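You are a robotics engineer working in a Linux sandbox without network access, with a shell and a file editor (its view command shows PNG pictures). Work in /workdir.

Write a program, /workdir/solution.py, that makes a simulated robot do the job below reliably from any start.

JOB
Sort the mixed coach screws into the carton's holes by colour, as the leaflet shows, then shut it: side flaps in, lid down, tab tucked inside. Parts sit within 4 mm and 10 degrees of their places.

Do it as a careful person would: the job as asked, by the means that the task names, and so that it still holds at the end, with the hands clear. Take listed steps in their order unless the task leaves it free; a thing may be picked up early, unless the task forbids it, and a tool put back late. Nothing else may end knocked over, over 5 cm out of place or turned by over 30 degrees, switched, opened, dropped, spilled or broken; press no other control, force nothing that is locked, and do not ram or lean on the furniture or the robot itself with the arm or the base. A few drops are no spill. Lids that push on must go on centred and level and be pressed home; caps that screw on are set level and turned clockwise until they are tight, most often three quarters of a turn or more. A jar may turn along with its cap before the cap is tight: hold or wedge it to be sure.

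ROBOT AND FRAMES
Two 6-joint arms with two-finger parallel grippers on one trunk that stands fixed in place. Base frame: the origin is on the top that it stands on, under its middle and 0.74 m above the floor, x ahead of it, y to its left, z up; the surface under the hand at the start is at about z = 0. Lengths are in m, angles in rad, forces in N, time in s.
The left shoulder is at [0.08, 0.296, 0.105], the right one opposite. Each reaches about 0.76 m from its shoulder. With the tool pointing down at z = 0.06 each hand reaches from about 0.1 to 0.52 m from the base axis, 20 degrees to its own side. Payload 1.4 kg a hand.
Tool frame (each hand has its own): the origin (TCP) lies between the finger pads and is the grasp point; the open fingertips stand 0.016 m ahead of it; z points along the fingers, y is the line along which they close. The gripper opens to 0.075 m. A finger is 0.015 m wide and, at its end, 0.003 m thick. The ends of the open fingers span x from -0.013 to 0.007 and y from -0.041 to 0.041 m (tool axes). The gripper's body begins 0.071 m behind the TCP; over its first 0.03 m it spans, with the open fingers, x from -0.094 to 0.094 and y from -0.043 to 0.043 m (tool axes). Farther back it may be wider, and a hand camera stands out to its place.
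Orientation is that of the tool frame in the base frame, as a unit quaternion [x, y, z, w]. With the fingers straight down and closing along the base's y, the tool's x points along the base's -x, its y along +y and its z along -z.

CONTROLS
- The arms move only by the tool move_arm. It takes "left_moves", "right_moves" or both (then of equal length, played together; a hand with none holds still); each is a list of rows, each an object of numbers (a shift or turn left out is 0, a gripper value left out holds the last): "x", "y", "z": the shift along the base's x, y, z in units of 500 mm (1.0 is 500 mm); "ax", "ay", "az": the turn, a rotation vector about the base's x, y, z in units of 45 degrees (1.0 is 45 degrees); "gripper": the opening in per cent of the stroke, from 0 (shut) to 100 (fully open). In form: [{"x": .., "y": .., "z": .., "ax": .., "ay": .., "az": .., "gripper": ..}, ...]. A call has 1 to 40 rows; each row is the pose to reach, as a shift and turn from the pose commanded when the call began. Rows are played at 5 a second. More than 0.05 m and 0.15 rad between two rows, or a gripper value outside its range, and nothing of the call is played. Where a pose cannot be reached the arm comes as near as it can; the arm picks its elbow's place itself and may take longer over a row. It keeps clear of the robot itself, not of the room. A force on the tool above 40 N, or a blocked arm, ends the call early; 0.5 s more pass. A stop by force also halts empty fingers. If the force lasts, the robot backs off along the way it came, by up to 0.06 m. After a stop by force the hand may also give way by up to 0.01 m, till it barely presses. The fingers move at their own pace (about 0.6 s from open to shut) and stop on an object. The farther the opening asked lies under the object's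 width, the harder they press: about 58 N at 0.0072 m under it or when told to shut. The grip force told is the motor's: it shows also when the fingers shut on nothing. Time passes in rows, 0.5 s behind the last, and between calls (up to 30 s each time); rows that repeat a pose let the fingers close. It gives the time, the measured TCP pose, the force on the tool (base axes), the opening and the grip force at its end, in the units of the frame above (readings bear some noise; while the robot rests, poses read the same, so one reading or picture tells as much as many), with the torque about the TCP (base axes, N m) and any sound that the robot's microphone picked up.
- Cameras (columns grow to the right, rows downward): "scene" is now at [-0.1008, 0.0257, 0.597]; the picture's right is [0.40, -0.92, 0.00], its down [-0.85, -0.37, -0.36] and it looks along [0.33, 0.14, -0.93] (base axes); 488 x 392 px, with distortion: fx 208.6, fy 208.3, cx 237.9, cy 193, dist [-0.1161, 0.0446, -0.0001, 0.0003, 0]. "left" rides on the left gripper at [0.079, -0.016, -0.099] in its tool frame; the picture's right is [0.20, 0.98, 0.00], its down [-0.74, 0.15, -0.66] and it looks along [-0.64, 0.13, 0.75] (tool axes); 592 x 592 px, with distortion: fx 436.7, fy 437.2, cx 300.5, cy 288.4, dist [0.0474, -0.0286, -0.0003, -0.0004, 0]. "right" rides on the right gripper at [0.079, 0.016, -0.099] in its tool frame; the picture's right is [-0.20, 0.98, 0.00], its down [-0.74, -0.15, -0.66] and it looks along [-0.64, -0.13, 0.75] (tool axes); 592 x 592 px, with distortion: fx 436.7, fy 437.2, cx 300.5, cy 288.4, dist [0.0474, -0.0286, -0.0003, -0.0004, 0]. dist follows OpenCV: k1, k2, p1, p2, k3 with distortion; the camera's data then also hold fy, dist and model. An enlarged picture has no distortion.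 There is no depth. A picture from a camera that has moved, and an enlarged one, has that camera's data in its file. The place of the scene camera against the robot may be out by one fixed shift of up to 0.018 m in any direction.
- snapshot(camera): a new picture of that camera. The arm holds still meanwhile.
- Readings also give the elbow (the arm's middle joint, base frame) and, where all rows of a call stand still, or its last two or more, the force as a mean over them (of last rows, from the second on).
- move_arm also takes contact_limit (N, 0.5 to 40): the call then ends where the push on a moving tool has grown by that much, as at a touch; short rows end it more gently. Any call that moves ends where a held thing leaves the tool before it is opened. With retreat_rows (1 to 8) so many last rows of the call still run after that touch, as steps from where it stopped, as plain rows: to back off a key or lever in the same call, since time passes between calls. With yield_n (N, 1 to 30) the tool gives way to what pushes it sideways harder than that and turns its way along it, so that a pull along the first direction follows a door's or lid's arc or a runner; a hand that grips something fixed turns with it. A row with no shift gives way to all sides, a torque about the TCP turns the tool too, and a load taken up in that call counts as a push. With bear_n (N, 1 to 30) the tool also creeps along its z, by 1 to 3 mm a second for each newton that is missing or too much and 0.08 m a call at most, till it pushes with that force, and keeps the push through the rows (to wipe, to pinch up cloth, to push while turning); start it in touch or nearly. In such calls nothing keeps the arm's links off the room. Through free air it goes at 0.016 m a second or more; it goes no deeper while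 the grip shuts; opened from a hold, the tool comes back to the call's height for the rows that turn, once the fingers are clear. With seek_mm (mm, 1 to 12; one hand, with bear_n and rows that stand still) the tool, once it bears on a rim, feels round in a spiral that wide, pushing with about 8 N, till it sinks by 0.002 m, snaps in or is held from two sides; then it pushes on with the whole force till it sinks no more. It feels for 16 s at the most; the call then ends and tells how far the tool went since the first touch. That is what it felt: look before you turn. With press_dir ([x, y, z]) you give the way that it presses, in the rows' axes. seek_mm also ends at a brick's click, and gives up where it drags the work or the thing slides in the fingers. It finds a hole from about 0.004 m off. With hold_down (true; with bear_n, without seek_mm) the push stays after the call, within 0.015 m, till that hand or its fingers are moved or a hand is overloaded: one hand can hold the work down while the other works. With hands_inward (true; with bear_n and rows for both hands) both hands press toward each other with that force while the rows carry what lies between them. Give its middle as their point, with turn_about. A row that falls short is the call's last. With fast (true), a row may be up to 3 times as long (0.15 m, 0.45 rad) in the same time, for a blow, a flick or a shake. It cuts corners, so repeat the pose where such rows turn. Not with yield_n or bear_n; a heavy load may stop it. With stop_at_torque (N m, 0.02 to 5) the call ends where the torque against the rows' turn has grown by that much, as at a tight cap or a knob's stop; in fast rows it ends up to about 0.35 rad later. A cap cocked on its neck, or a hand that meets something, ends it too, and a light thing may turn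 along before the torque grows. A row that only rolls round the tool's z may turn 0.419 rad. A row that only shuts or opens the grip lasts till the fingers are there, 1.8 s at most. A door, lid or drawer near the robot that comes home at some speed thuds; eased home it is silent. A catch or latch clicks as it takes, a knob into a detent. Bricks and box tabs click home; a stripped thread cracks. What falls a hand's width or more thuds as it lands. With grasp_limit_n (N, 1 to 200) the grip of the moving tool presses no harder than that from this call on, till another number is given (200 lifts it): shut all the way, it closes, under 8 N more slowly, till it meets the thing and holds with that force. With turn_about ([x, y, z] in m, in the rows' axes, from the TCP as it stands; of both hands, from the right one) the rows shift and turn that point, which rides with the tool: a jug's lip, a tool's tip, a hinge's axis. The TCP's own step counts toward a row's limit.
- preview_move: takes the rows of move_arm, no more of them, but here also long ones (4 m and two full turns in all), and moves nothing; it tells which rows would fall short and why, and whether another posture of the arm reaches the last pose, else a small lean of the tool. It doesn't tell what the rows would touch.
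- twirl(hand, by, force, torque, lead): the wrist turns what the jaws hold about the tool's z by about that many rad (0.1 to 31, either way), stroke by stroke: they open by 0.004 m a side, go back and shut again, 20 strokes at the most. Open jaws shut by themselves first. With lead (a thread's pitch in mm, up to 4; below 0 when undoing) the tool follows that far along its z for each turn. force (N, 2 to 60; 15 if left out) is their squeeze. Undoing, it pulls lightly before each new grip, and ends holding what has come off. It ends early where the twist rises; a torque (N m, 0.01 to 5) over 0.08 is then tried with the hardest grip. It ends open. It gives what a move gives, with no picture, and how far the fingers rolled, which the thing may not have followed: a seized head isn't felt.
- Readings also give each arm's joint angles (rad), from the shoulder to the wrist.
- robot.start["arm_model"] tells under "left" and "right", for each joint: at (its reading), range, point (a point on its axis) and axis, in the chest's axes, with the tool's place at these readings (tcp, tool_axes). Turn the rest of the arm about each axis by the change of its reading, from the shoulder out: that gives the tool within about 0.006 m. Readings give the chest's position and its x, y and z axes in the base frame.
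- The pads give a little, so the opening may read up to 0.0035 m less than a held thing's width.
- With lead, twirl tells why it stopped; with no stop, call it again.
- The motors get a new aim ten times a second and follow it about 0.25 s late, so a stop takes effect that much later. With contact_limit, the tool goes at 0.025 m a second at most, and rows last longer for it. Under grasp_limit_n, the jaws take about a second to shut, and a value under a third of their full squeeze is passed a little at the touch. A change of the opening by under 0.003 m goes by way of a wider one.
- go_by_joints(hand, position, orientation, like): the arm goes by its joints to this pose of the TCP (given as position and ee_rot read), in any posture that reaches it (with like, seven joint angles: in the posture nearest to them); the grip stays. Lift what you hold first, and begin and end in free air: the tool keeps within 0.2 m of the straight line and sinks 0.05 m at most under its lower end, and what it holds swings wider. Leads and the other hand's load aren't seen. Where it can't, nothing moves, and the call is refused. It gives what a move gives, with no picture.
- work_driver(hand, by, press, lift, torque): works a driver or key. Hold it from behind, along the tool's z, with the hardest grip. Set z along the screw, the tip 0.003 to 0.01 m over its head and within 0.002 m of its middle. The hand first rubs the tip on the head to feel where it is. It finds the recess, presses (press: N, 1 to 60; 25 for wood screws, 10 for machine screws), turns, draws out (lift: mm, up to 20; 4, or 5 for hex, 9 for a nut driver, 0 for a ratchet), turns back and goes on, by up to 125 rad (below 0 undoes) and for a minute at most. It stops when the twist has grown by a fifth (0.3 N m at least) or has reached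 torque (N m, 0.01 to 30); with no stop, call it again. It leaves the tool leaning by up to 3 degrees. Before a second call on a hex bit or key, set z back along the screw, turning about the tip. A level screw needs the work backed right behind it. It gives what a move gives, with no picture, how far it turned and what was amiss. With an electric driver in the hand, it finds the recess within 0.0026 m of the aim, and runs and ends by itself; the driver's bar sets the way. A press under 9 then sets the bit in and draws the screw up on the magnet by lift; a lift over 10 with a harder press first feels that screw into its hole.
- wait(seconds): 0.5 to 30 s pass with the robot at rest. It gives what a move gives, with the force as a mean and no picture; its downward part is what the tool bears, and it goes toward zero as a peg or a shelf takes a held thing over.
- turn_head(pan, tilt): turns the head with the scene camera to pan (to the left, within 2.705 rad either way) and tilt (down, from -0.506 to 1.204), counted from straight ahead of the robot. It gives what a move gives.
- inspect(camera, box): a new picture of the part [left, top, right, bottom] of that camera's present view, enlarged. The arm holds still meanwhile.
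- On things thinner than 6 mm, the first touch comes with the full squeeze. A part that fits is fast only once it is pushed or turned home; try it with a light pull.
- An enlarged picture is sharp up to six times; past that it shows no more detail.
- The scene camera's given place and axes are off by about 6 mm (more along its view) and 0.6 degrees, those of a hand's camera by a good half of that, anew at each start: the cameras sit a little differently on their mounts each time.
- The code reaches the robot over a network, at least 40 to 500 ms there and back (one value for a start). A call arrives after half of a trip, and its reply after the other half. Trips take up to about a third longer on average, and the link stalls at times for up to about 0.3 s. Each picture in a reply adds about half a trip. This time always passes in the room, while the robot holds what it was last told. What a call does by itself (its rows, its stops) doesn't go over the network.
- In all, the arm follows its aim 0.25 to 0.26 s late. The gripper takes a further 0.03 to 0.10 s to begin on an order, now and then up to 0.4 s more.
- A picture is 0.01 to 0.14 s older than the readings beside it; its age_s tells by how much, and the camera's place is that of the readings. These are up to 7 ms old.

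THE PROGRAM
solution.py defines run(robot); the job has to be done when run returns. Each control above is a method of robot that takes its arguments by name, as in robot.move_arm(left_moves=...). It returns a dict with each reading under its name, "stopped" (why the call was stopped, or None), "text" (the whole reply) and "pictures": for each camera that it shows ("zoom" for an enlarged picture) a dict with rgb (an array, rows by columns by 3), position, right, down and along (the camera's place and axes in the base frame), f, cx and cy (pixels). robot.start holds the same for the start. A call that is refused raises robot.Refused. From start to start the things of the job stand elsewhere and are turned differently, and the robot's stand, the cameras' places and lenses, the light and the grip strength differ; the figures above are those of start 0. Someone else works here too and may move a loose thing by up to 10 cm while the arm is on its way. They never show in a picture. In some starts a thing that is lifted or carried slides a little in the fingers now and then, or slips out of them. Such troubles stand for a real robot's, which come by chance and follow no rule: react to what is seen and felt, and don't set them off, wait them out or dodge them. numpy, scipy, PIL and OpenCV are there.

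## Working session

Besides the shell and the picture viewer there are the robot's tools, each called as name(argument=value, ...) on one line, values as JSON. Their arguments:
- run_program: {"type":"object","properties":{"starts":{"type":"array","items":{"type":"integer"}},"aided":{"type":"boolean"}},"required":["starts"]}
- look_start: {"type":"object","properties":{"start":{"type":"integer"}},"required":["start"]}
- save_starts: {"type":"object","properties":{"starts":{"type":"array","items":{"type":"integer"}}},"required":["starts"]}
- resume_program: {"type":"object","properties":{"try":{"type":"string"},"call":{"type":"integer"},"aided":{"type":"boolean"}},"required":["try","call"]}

Start 0 reads:
time: 0.0
left_position: [0.2976, 0.2432, 0.1309]
left_ee_rot: [0.0, 1.0, 0.001, -0.011]
left_ft_force: [-0.3, 0.7, 0.2]
left_ft_torque: [0.02, 0.0, 0.01]
left_finger_gap: 0.0752
left_finger_force: 0.0
left_joint angles: [0.197, 0.077, 0.0, 1.728, 1.36, 1.567, 0.197]
left_elbow: [0.1006, 0.2938, 0.3668]
right_position: [0.3983, -0.2967, 0.1109]
right_ee_rot: [-0.001, 1.0, 0.002, -0.01]
right_ft_force: [-0.4, 0.2, -0.3]
right_ft_torque: [-0.02, -0.01, 0.04]
right_finger_gap: 0.0753
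right_finger_force: 0.0
right_joint angles: [0.007, 0.45, 0.0, 1.332, 1.381, 1.567, 0.005]
right_elbow: [0.1964, -0.3002, 0.3438]
chest position: [0.0002, 0.0, 0.1048]
chest axes: [[1.0, 0.0, 0.0], [0.0, 1.0, 0.0], [0.0, 0.0, 1.0]]
head pan, tilt: [0.41, 1.201]
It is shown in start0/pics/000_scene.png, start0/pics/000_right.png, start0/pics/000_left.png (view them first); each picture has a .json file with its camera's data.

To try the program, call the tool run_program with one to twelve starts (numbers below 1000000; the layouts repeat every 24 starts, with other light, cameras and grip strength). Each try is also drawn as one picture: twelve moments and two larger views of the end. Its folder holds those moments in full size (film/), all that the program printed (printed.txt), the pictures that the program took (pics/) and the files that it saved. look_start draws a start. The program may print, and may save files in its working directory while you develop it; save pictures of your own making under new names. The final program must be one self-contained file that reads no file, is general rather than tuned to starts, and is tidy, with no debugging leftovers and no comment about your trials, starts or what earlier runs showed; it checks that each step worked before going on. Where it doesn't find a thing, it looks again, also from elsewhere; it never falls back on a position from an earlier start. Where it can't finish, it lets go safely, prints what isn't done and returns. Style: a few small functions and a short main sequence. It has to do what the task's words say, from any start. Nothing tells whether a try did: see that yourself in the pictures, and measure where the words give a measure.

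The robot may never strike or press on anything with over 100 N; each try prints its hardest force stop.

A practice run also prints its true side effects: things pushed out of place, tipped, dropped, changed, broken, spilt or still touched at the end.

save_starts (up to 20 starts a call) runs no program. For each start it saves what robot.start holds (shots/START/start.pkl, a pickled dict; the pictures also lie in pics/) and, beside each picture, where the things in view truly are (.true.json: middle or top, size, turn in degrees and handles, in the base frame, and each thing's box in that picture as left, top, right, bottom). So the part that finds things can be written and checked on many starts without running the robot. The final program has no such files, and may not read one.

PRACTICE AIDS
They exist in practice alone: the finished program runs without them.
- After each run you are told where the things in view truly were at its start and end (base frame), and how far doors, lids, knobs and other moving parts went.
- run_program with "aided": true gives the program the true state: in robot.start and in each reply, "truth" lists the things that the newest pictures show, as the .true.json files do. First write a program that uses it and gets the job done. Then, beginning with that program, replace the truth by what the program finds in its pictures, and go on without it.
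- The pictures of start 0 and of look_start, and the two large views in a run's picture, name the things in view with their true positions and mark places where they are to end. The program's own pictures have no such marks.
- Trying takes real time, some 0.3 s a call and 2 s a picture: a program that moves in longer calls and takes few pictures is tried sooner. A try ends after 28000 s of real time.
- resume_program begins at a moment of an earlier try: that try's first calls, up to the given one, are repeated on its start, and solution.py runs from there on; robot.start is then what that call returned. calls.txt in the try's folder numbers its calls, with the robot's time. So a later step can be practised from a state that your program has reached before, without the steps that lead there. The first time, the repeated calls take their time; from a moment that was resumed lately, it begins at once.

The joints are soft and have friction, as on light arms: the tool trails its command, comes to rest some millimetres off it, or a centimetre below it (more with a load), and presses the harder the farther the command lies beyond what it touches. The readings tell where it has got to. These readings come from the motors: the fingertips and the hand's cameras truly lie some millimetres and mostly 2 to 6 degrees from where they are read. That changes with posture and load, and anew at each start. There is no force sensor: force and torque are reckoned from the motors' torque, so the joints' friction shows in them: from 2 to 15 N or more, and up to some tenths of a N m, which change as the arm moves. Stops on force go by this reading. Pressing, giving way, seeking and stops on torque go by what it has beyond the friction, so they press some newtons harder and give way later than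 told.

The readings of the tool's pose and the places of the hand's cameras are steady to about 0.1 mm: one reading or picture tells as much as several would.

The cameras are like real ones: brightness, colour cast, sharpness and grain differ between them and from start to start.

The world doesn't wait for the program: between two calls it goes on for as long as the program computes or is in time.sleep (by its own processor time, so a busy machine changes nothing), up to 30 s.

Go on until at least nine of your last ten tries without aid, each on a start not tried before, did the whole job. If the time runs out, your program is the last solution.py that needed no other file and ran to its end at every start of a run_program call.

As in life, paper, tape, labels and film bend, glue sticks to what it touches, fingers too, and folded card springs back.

```bash
cd /workdir; ls -laR . | head -50; cat start0/pics/*.json; nproc; free -g; python3 -V
```

```text
.:
total 16
drwxr-xr-x  4 agent agent 4096 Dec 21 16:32 .
drwxr-xr-x 22 root  root  4096 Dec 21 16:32 ..
drwxr-xr-x  2 agent agent 4096 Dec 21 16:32 pics
drwxr-xr-x  3 agent agent 4096 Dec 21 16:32 start0

./pics:
total 8
drwxr-xr-x 2 agent agent 4096 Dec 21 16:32 .
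drwxr-xr-x 4 agent agent 4096 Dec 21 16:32 ..

./start0:
total 12
drwxr-xr-x 3 agent agent 4096 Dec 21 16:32 .
drwxr-xr-x 4 agent agent 4096 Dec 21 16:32 ..
drwxr-xr-x 2 agent agent 4096 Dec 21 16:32 pics

./start0/pics:
total 1032
drwxr-xr-x 2 agent agent   4096 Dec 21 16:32 .
drwxr-xr-x 3 agent agent   4096 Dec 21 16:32 ..
-rw-r--r-- 1 agent agent    273 Jan  1  1970 000_left.json
-rw-r--r-- 1 agent agent 391237 Jan  1  1970 000_left.png
-rw-r--r-- 1 agent agent    277 Jan  1  1970 000_right.json
-rw-r--r-- 1 agent agent 340682 Jan  1  1970 000_right.png
-rw-r--r-- 1 agent agent    276 Jan  1  1970 000_scene.json
-rw-r--r-- 1 agent agent 297324 Jan  1  1970 000_scene.png
{"position": [0.22, 0.2274, 0.232], "right": [-0.2011, 0.9795, 0.0059], "down": [0.752, 0.1506, 0.6417], "along": [0.6276, 0.1334, -0.767], "f": 436.7, "cx": 300.5, "cy": 288.4, "fy": 437.2, "dist": [0.0474, -0.0286, -0.0003, -0.0004, 0], "model": "radial", "age_s": 0.123}{"position": [0.3213, -0.2803, 0.2119], "right": [0.2029, 0.9792, 0.0], "down": [0.7509, -0.1556, 0.6418], "along": [0.6285, -0.1302, -0.7669], "f": 436.7, "cx": 300.5, "cy": 288.4, "fy": 437.2, "dist": [0.0474, -0.0286, -0.0003, -0.0004, 0], "model": "radial", "age_s": 0.136}{"position": [-0.1008, 0.0257, 0.597], "right": [0.3985, -0.9172, 0.0], "down": [-0.8548, -0.3714, -0.3624], "along": [0.3323, 0.1444, -0.932], "f": 208.6, "cx": 237.9, "cy": 193.0, "fy": 208.3, "dist": [-0.1161, 0.0446, -0.0001, 0.0003, 0], "model": "radial", "age_s": 0.129}2
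               total        used        free      shared  buff/cache   available
Mem:               3           0           3           0           0           3
Swap:              0           0           0
Python 3.13.15
```

View /workdir/start0/pics/000_scene.png

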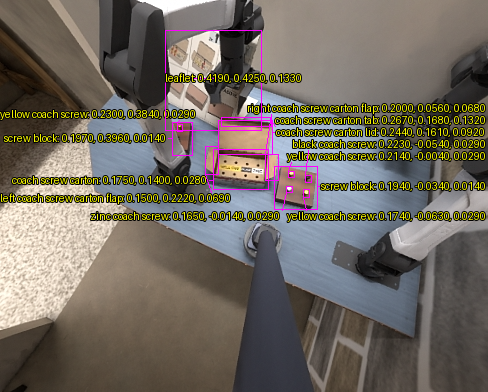

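View /workdir/start0/pics/000_right.png

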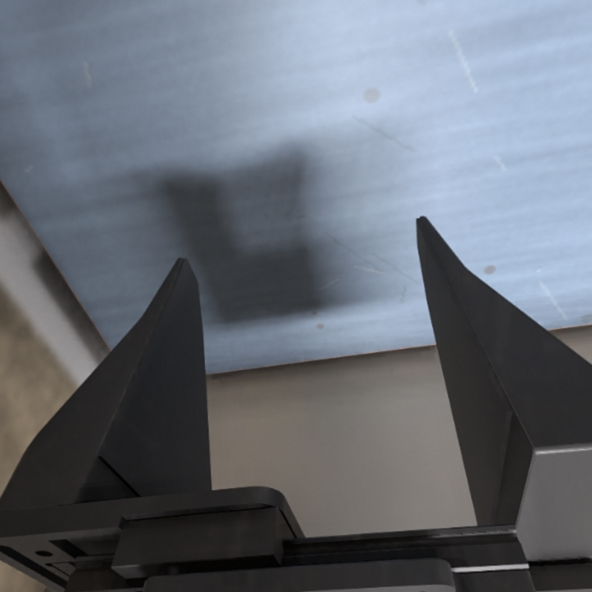

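View /workdir/start0/pics/000_left.png

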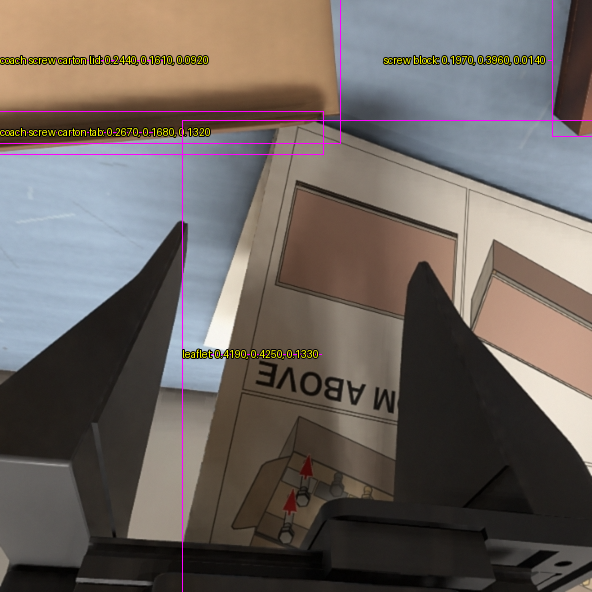

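save_starts(starts=[0,1,2,3,4,5,6,7,8,9,10,11,12,13,14,15,16,17,18,19])

```text
shots/0: start.pkl, pics/000_scene.true.json, pics/000_right.true.json, pics/000_left.true.json
shots/1: start.pkl, pics/000_scene.true.json, pics/000_right.true.json, pics/000_left.true.json
shots/2: start.pkl, pics/000_scene.true.json, pics/000_right.true.json, pics/000_left.true.json
shots/3: start.pkl, pics/000_scene.true.json, pics/000_right.true.json, pics/000_left.true.json
shots/4: start.pkl, pics/000_scene.true.json, pics/000_right.true.json, pics/000_left.true.json
shots/5: start.pkl, pics/000_scene.true.json, pics/000_right.true.json, pics/000_left.true.json
shots/6: start.pkl, pics/000_scene.true.json, pics/000_right.true.json, pics/000_left.true.json
shots/7: start.pkl, pics/000_scene.true.json, pics/000_right.true.json, pics/000_left.true.json
shots/8: start.pkl, pics/000_scene.true.json, pics/000_right.true.json, pics/000_left.true.json
shots/9: start.pkl, pics/000_scene.true.json, pics/000_right.true.json, pics/000_left.true.json
shots/10: start.pkl, pics/000_scene.true.json, pics/000_right.true.json, pics/000_left.true.json
shots/11: start.pkl, pics/000_scene.true.json, pics/000_right.true.json, pics/000_left.true.json
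shots/12: start.pkl, pics/000_scene.true.json, pics/000_right.true.json, pics/000_left.true.json
shots/13: start.pkl, pics/000_scene.true.json, pics/000_right.true.json, pics/000_left.true.json
shots/14: start.pkl, pics/000_scene.true.json, pics/000_right.true.json, pics/000_left.true.json
shots/15: start.pkl, pics/000_scene.true.json, pics/000_right.true.json, pics/000_left.true.json
shots/16: start.pkl, pics/000_scene.true.json, pics/000_right.true.json, pics/000_left.true.json
shots/17: start.pkl, pics/000_scene.true.json, pics/000_right.true.json, pics/000_left.true.json
shots/18: start.pkl, pics/000_scene.true.json, pics/000_right.true.json, pics/000_left.true.json
shots/19: start.pkl, pics/000_scene.true.json, pics/000_right.true.json, pics/000_left.true.json
```

look_start(start=1)

```text
time: 0.0
left_position: [0.3061, 0.297, 0.1258]
left_ee_rot: [0.002, 1.0, -0.003, -0.007]
left_ft_force: [0.7, 0.0, -1.2]
left_ft_torque: [-0.03, 0.0, 0.01]
left_finger_gap: 0.0752
left_finger_force: 0.1
left_joint angles: [0.007, 0.08, 0.0, 1.74, 1.335, 1.566, 0.005]
left_elbow: [0.1022, 0.3022, 0.3676]
right_position: [0.3983, -0.2965, 0.1202]
right_ee_rot: [-0.001, 1.0, 0.003, -0.015]
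right_ft_force: [0.4, -0.4, -1.0]
right_ft_torque: [-0.01, -0.01, 0.0]
right_finger_gap: 0.075
right_finger_force: 0.1
right_joint angles: [0.007, 0.461, 0.0, 1.279, 1.429, 1.566, 0.005]
right_elbow: [0.194, -0.3014, 0.3409]
chest position: [0.0001, 0.0, 0.1048]
chest axes: [[1.0, 0.0, 0.0], [0.0, 1.0, 0.0], [0.0, 0.0, 1.0]]
head pan, tilt: [0.089, 1.054]
pictures: runs/002_start1/pics/000_scene.png, runs/002_start1/pics/000_right.png, runs/002_start1/pics/000_left.png
```

save_starts(starts=[20,21,22,23,24,25,26,27])

```text
shots/20: start.pkl, pics/000_scene.true.json, pics/000_right.true.json, pics/000_left.true.json
shots/21: start.pkl, pics/000_scene.true.json, pics/000_right.true.json, pics/000_left.true.json
shots/22: start.pkl, pics/000_scene.true.json, pics/000_right.true.json, pics/000_left.true.json
shots/23: start.pkl, pics/000_scene.true.json, pics/000_right.true.json, pics/000_left.true.json
shots/24: start.pkl, pics/000_scene.true.json, pics/000_right.true.json, pics/000_left.true.json
shots/25: start.pkl, pics/000_scene.true.json, pics/000_right.true.json, pics/000_left.true.json
shots/26: start.pkl, pics/000_scene.true.json, pics/000_right.true.json, pics/000_left.true.json
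shots/27: start.pkl, pics/000_scene.true.json, pics/000_right.true.json, pics/000_left.true.json
```

```bash
cd /workdir; cat shots/0/pics/000_scene.true.json; echo; python3 -c "
import pickle
s=pickle.load(open('shots/0/start.pkl','rb'))
for k,v in s.items():
    if k=='pictures':
        for c,p in v.items(): print(c,{a:(b if a!='rgb' else b.shape) for a,b in p.items()})
    else: print(k,':',v)
"
```

```text
{"time_s": 0.0, "things": [{"name": "coach screw carton", "centre": [0.175, 0.14, 0.028], "size": [0.15, 0.09, 0.056], "yaw": -73.0, "tilt": 0, "foot_top_z": [0.0, 0.056], "box": [213, 149, 268, 189]}, {"name": "yellow coach screw", "centre": [0.23, 0.384, 0.029], "size": [0.013, 0.015, 0.046], "yaw": -66.0, "tilt": 0, "foot_top_z": [0.006, 0.052], "box": [177, 124, 182, 131]}, {"name": "yellow coach screw", "centre": [0.174, -0.063, 0.029], "size": [0.013, 0.015, 0.046], "yaw": -79.0, "tilt": 0, "foot_top_z": [0.006, 0.052], "box": [303, 189, 309, 197]}, {"name": "yellow coach screw", "centre": [0.214, -0.004, 0.029], "size": [0.013, 0.015, 0.046], "yaw": -79.0, "tilt": 0, "foot_top_z": [0.006, 0.052], "box": [288, 171, 294, 177]}, {"name": "black coach screw", "centre": [0.223, -0.054, 0.029], "size": [0.013, 0.015, 0.046], "yaw": -79.0, "tilt": 0, "foot_top_z": [0.006, 0.052], "box": [305, 175, 311, 182]}, {"name": "zinc coach screw", "centre": [0.165, -0.014, 0.029], "size": [0.013, 0.015, 0.046], "yaw": -79.0, "tilt": 0, "foot_top_z": [0.006, 0.052], "box": [286, 186, 292, 192]}, {"name": "coach screw carton tab", "centre": [0.267, 0.168, 0.132], "moves": "turns", "axis": [-0.29, 0.96, 0.0], "pivot": [0.27, 0.169, 0.125], "now": 36.0, "shut_open": [5.0, 100.0], "box": [221, 117, 271, 126]}, {"name": "coach screw carton lid", "centre": [0.244, 0.161, 0.092],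 "moves": "turns", "axis": [-0.29, 0.96, 0.0], "pivot": [0.218, 0.153, 0.058], "now": 128.0, "shut_open": [0.0, 200.0], "box": [218, 120, 272, 154]}, {"name": "left coach screw carton flap", "centre": [0.15, 0.222, 0.069], "moves": "turns", "axis": [-0.96, -0.29, 0.0], "pivot": [0.153, 0.212, 0.057], "now": 132.0, "shut_open": [0.0, 200.0], "box": [205, 146, 218, 174]}, {"name": "screw block", "centre": [0.197, 0.396, 0.014], "size": [0.11, 0.11, 0.028], "yaw": -66.0, "tilt": 0, "foot_top_z": [0.0, 0.028], "box": [172, 122, 192, 155]}, {"name": "right coach screw carton flap", "centre": [0.2, 0.056, 0.068], "moves": "turns", "axis": [0.96, 0.29, 0.0], "pivot": [0.196, 0.068, 0.057], "now": 138.0, "shut_open": [0.0, 200.0], "box": [265, 154, 278, 180]}, {"name": "leaflet", "centre": [0.419, 0.425, 0.133], "size": [0.42, 0.193, 0.265], "yaw": -99.0, "tilt": 0, "foot_top_z": [0.0, 0.265], "box": [165, 30, 261, 130]}, {"name": "screw block", "centre": [0.194, -0.034, 0.014], "size": [0.11, 0.11, 0.028], "yaw": -79.0, "tilt": 0, "foot_top_z": [0.0, 0.028], "box": [274, 166, 317, 209]}]}
stopped : None
text : time: 0.0
left_position: [0.2976, 0.2432, 0.1309]
left_ee_rot: [0.0, 1.0, 0.001, -0.011]
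left_ft_force: [-0.3, 0.7, 0.2]
left_ft_torque: [0.02, 0.0, 0.01]
left_finger_gap: 0.0752
left_finger_force: 0.0
left_joint angles: [0.197, 0.077, 0.0, 1.728, 1.36, 1.567, 0.197]
left_elbow: [0.1006, 0.2938, 0.3668]
right_position: [0.3983, -0.2967, 0.1109]
right_ee_rot: [-0.001, 1.0, 0.002, -0.01]
right_ft_force: [-0.4, 0.2, -0.3]
right_ft_torque: [-0.02, -0.01, 0.04]
right_finger_gap: 0.0753
right_finger_force: 0.0
right_joint angles: [0.007, 0.45, 0.0, 1.332, 1.381, 1.567, 0.005]
right_elbow: [0.1964, -0.3002, 0.3438]
chest position: [0.0002, 0.0, 0.1048]
chest axes: [[1.0, 0.0, 0.0], [0.0, 1.0, 0.0], [0.0, 0.0, 1.0]]
head pan, tilt: [0.41, 1.201]
time : 0.0
left_position : [0.2976, 0.2432, 0.1309]
left_ee_rot : [0.0, 1.0, 0.001, -0.011]
left_ft_force : [-0.3, 0.7, 0.2]
left_ft_torque : [0.02, 0.0, 0.01]
left_finger_gap : 0.0752
left_finger_force : 0.0
left_joint angles : [0.197, 0.077, 0.0, 1.728, 1.36, 1.567, 0.197]
left_elbow : [0.1006, 0.2938, 0.3668]
right_position : [0.3983, -0.2967, 0.1109]
right_ee_rot : [-0.001, 1.0, 0.002, -0.01]
right_ft_force : [-0.4, 0.2, -0.3]
right_ft_torque : [-0.02, -0.01, 0.04]
right_finger_gap : 0.0753
right_finger_force : 0.0
right_joint angles : [0.007, 0.45, 0.0, 1.332, 1.381, 1.567, 0.005]
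right_elbow : [0.1964, -0.3002, 0.3438]
chest position : [0.0002, 0.0, 0.1048]
chest axes : [[1.0, 0.0, 0.0], [0.0, 1.0, 0.0], [0.0, 0.0, 1.0]]
head pan, tilt : [0.41, 1.201]
scene {'position': array([-0.1008,  0.0257,  0.597 ]), 'right': array([ 0.3985, -0.9172,  0.    ]), 'down': array([-0.8548, -0.3714, -0.3624]), 'along': array([ 0.3323,  0.1444, -0.932 ]), 'f': 208.6, 'cx': 237.9, 'cy': 193.0, 'fy': 208.3, 'dist': array([-1.161e-01,  4.460e-02, -1.000e-04,  3.000e-04,  0.000e+00]), 'model': 'radial', 'age_s': 0.129, 'rgb': (392, 488, 3)}
right {'position': array([ 0.3213, -0.2803,  0.2119]), 'right': array([0.2029, 0.9792, 0.    ]), 'down': array([ 0.7509, -0.1556,  0.6418]), 'along': array([ 0.6285, -0.1302, -0.7669]), 'f': 436.7, 'cx': 300.5, 'cy': 288.4, 'fy': 437.2, 'dist': array([ 0.0474, -0.0286, -0.0003, -0.0004,  0.    ]), 'model': 'radial', 'age_s': 0.136, 'rgb': (592, 592, 3)}
left {'position': array([0.22  , 0.2274, 0.232 ]), 'right': array([-0.2011,  0.9795,  0.0059]), 'down': array([0.752 , 0.1506, 0.6417]), 'along': array([ 0.6276,  0.1334, -0.767 ]), 'f': 436.7, 'cx': 300.5, 'cy': 288.4, 'fy': 437.2, 'dist': array([ 0.0474, -0.0286, -0.0003, -0.0004,  0.    ]), 'model': 'radial', 'age_s': 0.123, 'rgb': (592, 592, 3)}
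arm_model : {'left': {'at': [0.19722, 0.07592, 0.0, 1.72735, 1.35891, 1.56783, 0.1967], 'range': [[-2.58309, 3.01942], [-1.53589, 2.05949], [0.0, 0.0], [0.03491, 3.05433], [-1.53589, 1.53589], [0.03491, 3.10669], [-2.05949, 2.05949]], 'point': [[0.06, 0.3, -0.0409], [0.0796, 0.2961, 0.0], [0.0796, 0.2961, 0.0], [0.0993, 0.2921, 0.2633], [0.3466, 0.2427, 0.2652], [0.3838, 0.2353, 0.1904], [0.3444, 0.2431, 0.1559]], 'axis': [[0.0, 0.0, -1.0], [0.1959, 0.9806, 0.0], [0.0, 0.0, 0.0], [0.1959, 0.9806, 0.0], [0.1959, 0.9806, 0.0], [0.9804, -0.1959, -0.0205], [0.0207, -0.0011, 0.9998]], 'slides': [False, False, False, False, False, False, False], 'tcp': [0.2977, 0.2432, 0.0259], 'tool_axes': [[-0.9998, 0.0005, 0.0207], [0.0005, 1.0, 0.0011], [-0.0207, 0.0011, -0.9998]]}, 'right': {'at': [0.00698, 0.45012, 0.0, 1.33116, 1.37968, 1.56765, 0.00576], 'range': [[-2.58309, 3.01942], [-1.53589, 2.05949], [0.0, 0.0], [0.03491, 3.05433], [-1.53589, 1.53589], [0.03491, 3.10669], [-2.05949, 2.05949]], 'point': [[0.06, -0.3, -0.0409], [0.08, -0.2998, 0.0], [0.08, -0.2998, 0.0], [0.1949, -0.299, 0.2377], [0.447, -0.2973, 0.2452], [0.485, -0.297, 0.1705], [0.4449, -0.2972, 0.136]], 'axis': [[0.0, 0.0, 1.0], [-0.0069, 1.0, 0.0], [0.0, 0.0, 0.0], [-0.0069, 1.0, 0.0], [-0.0069, 1.0, 0.0], [-0.9998, -0.0069, 0.0194], [-0.0194, 0.0031, -0.9998]], 'slides': [False, False, False, False, False, False, False], 'tcp': [0.3983, -0.2969, 0.0058], 'tool_axes': [[-0.9998, -0.0011, 0.0194], [-0.0011, 1.0, 0.0031], [-0.0194, 0.0031, -0.9998]]}}
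```

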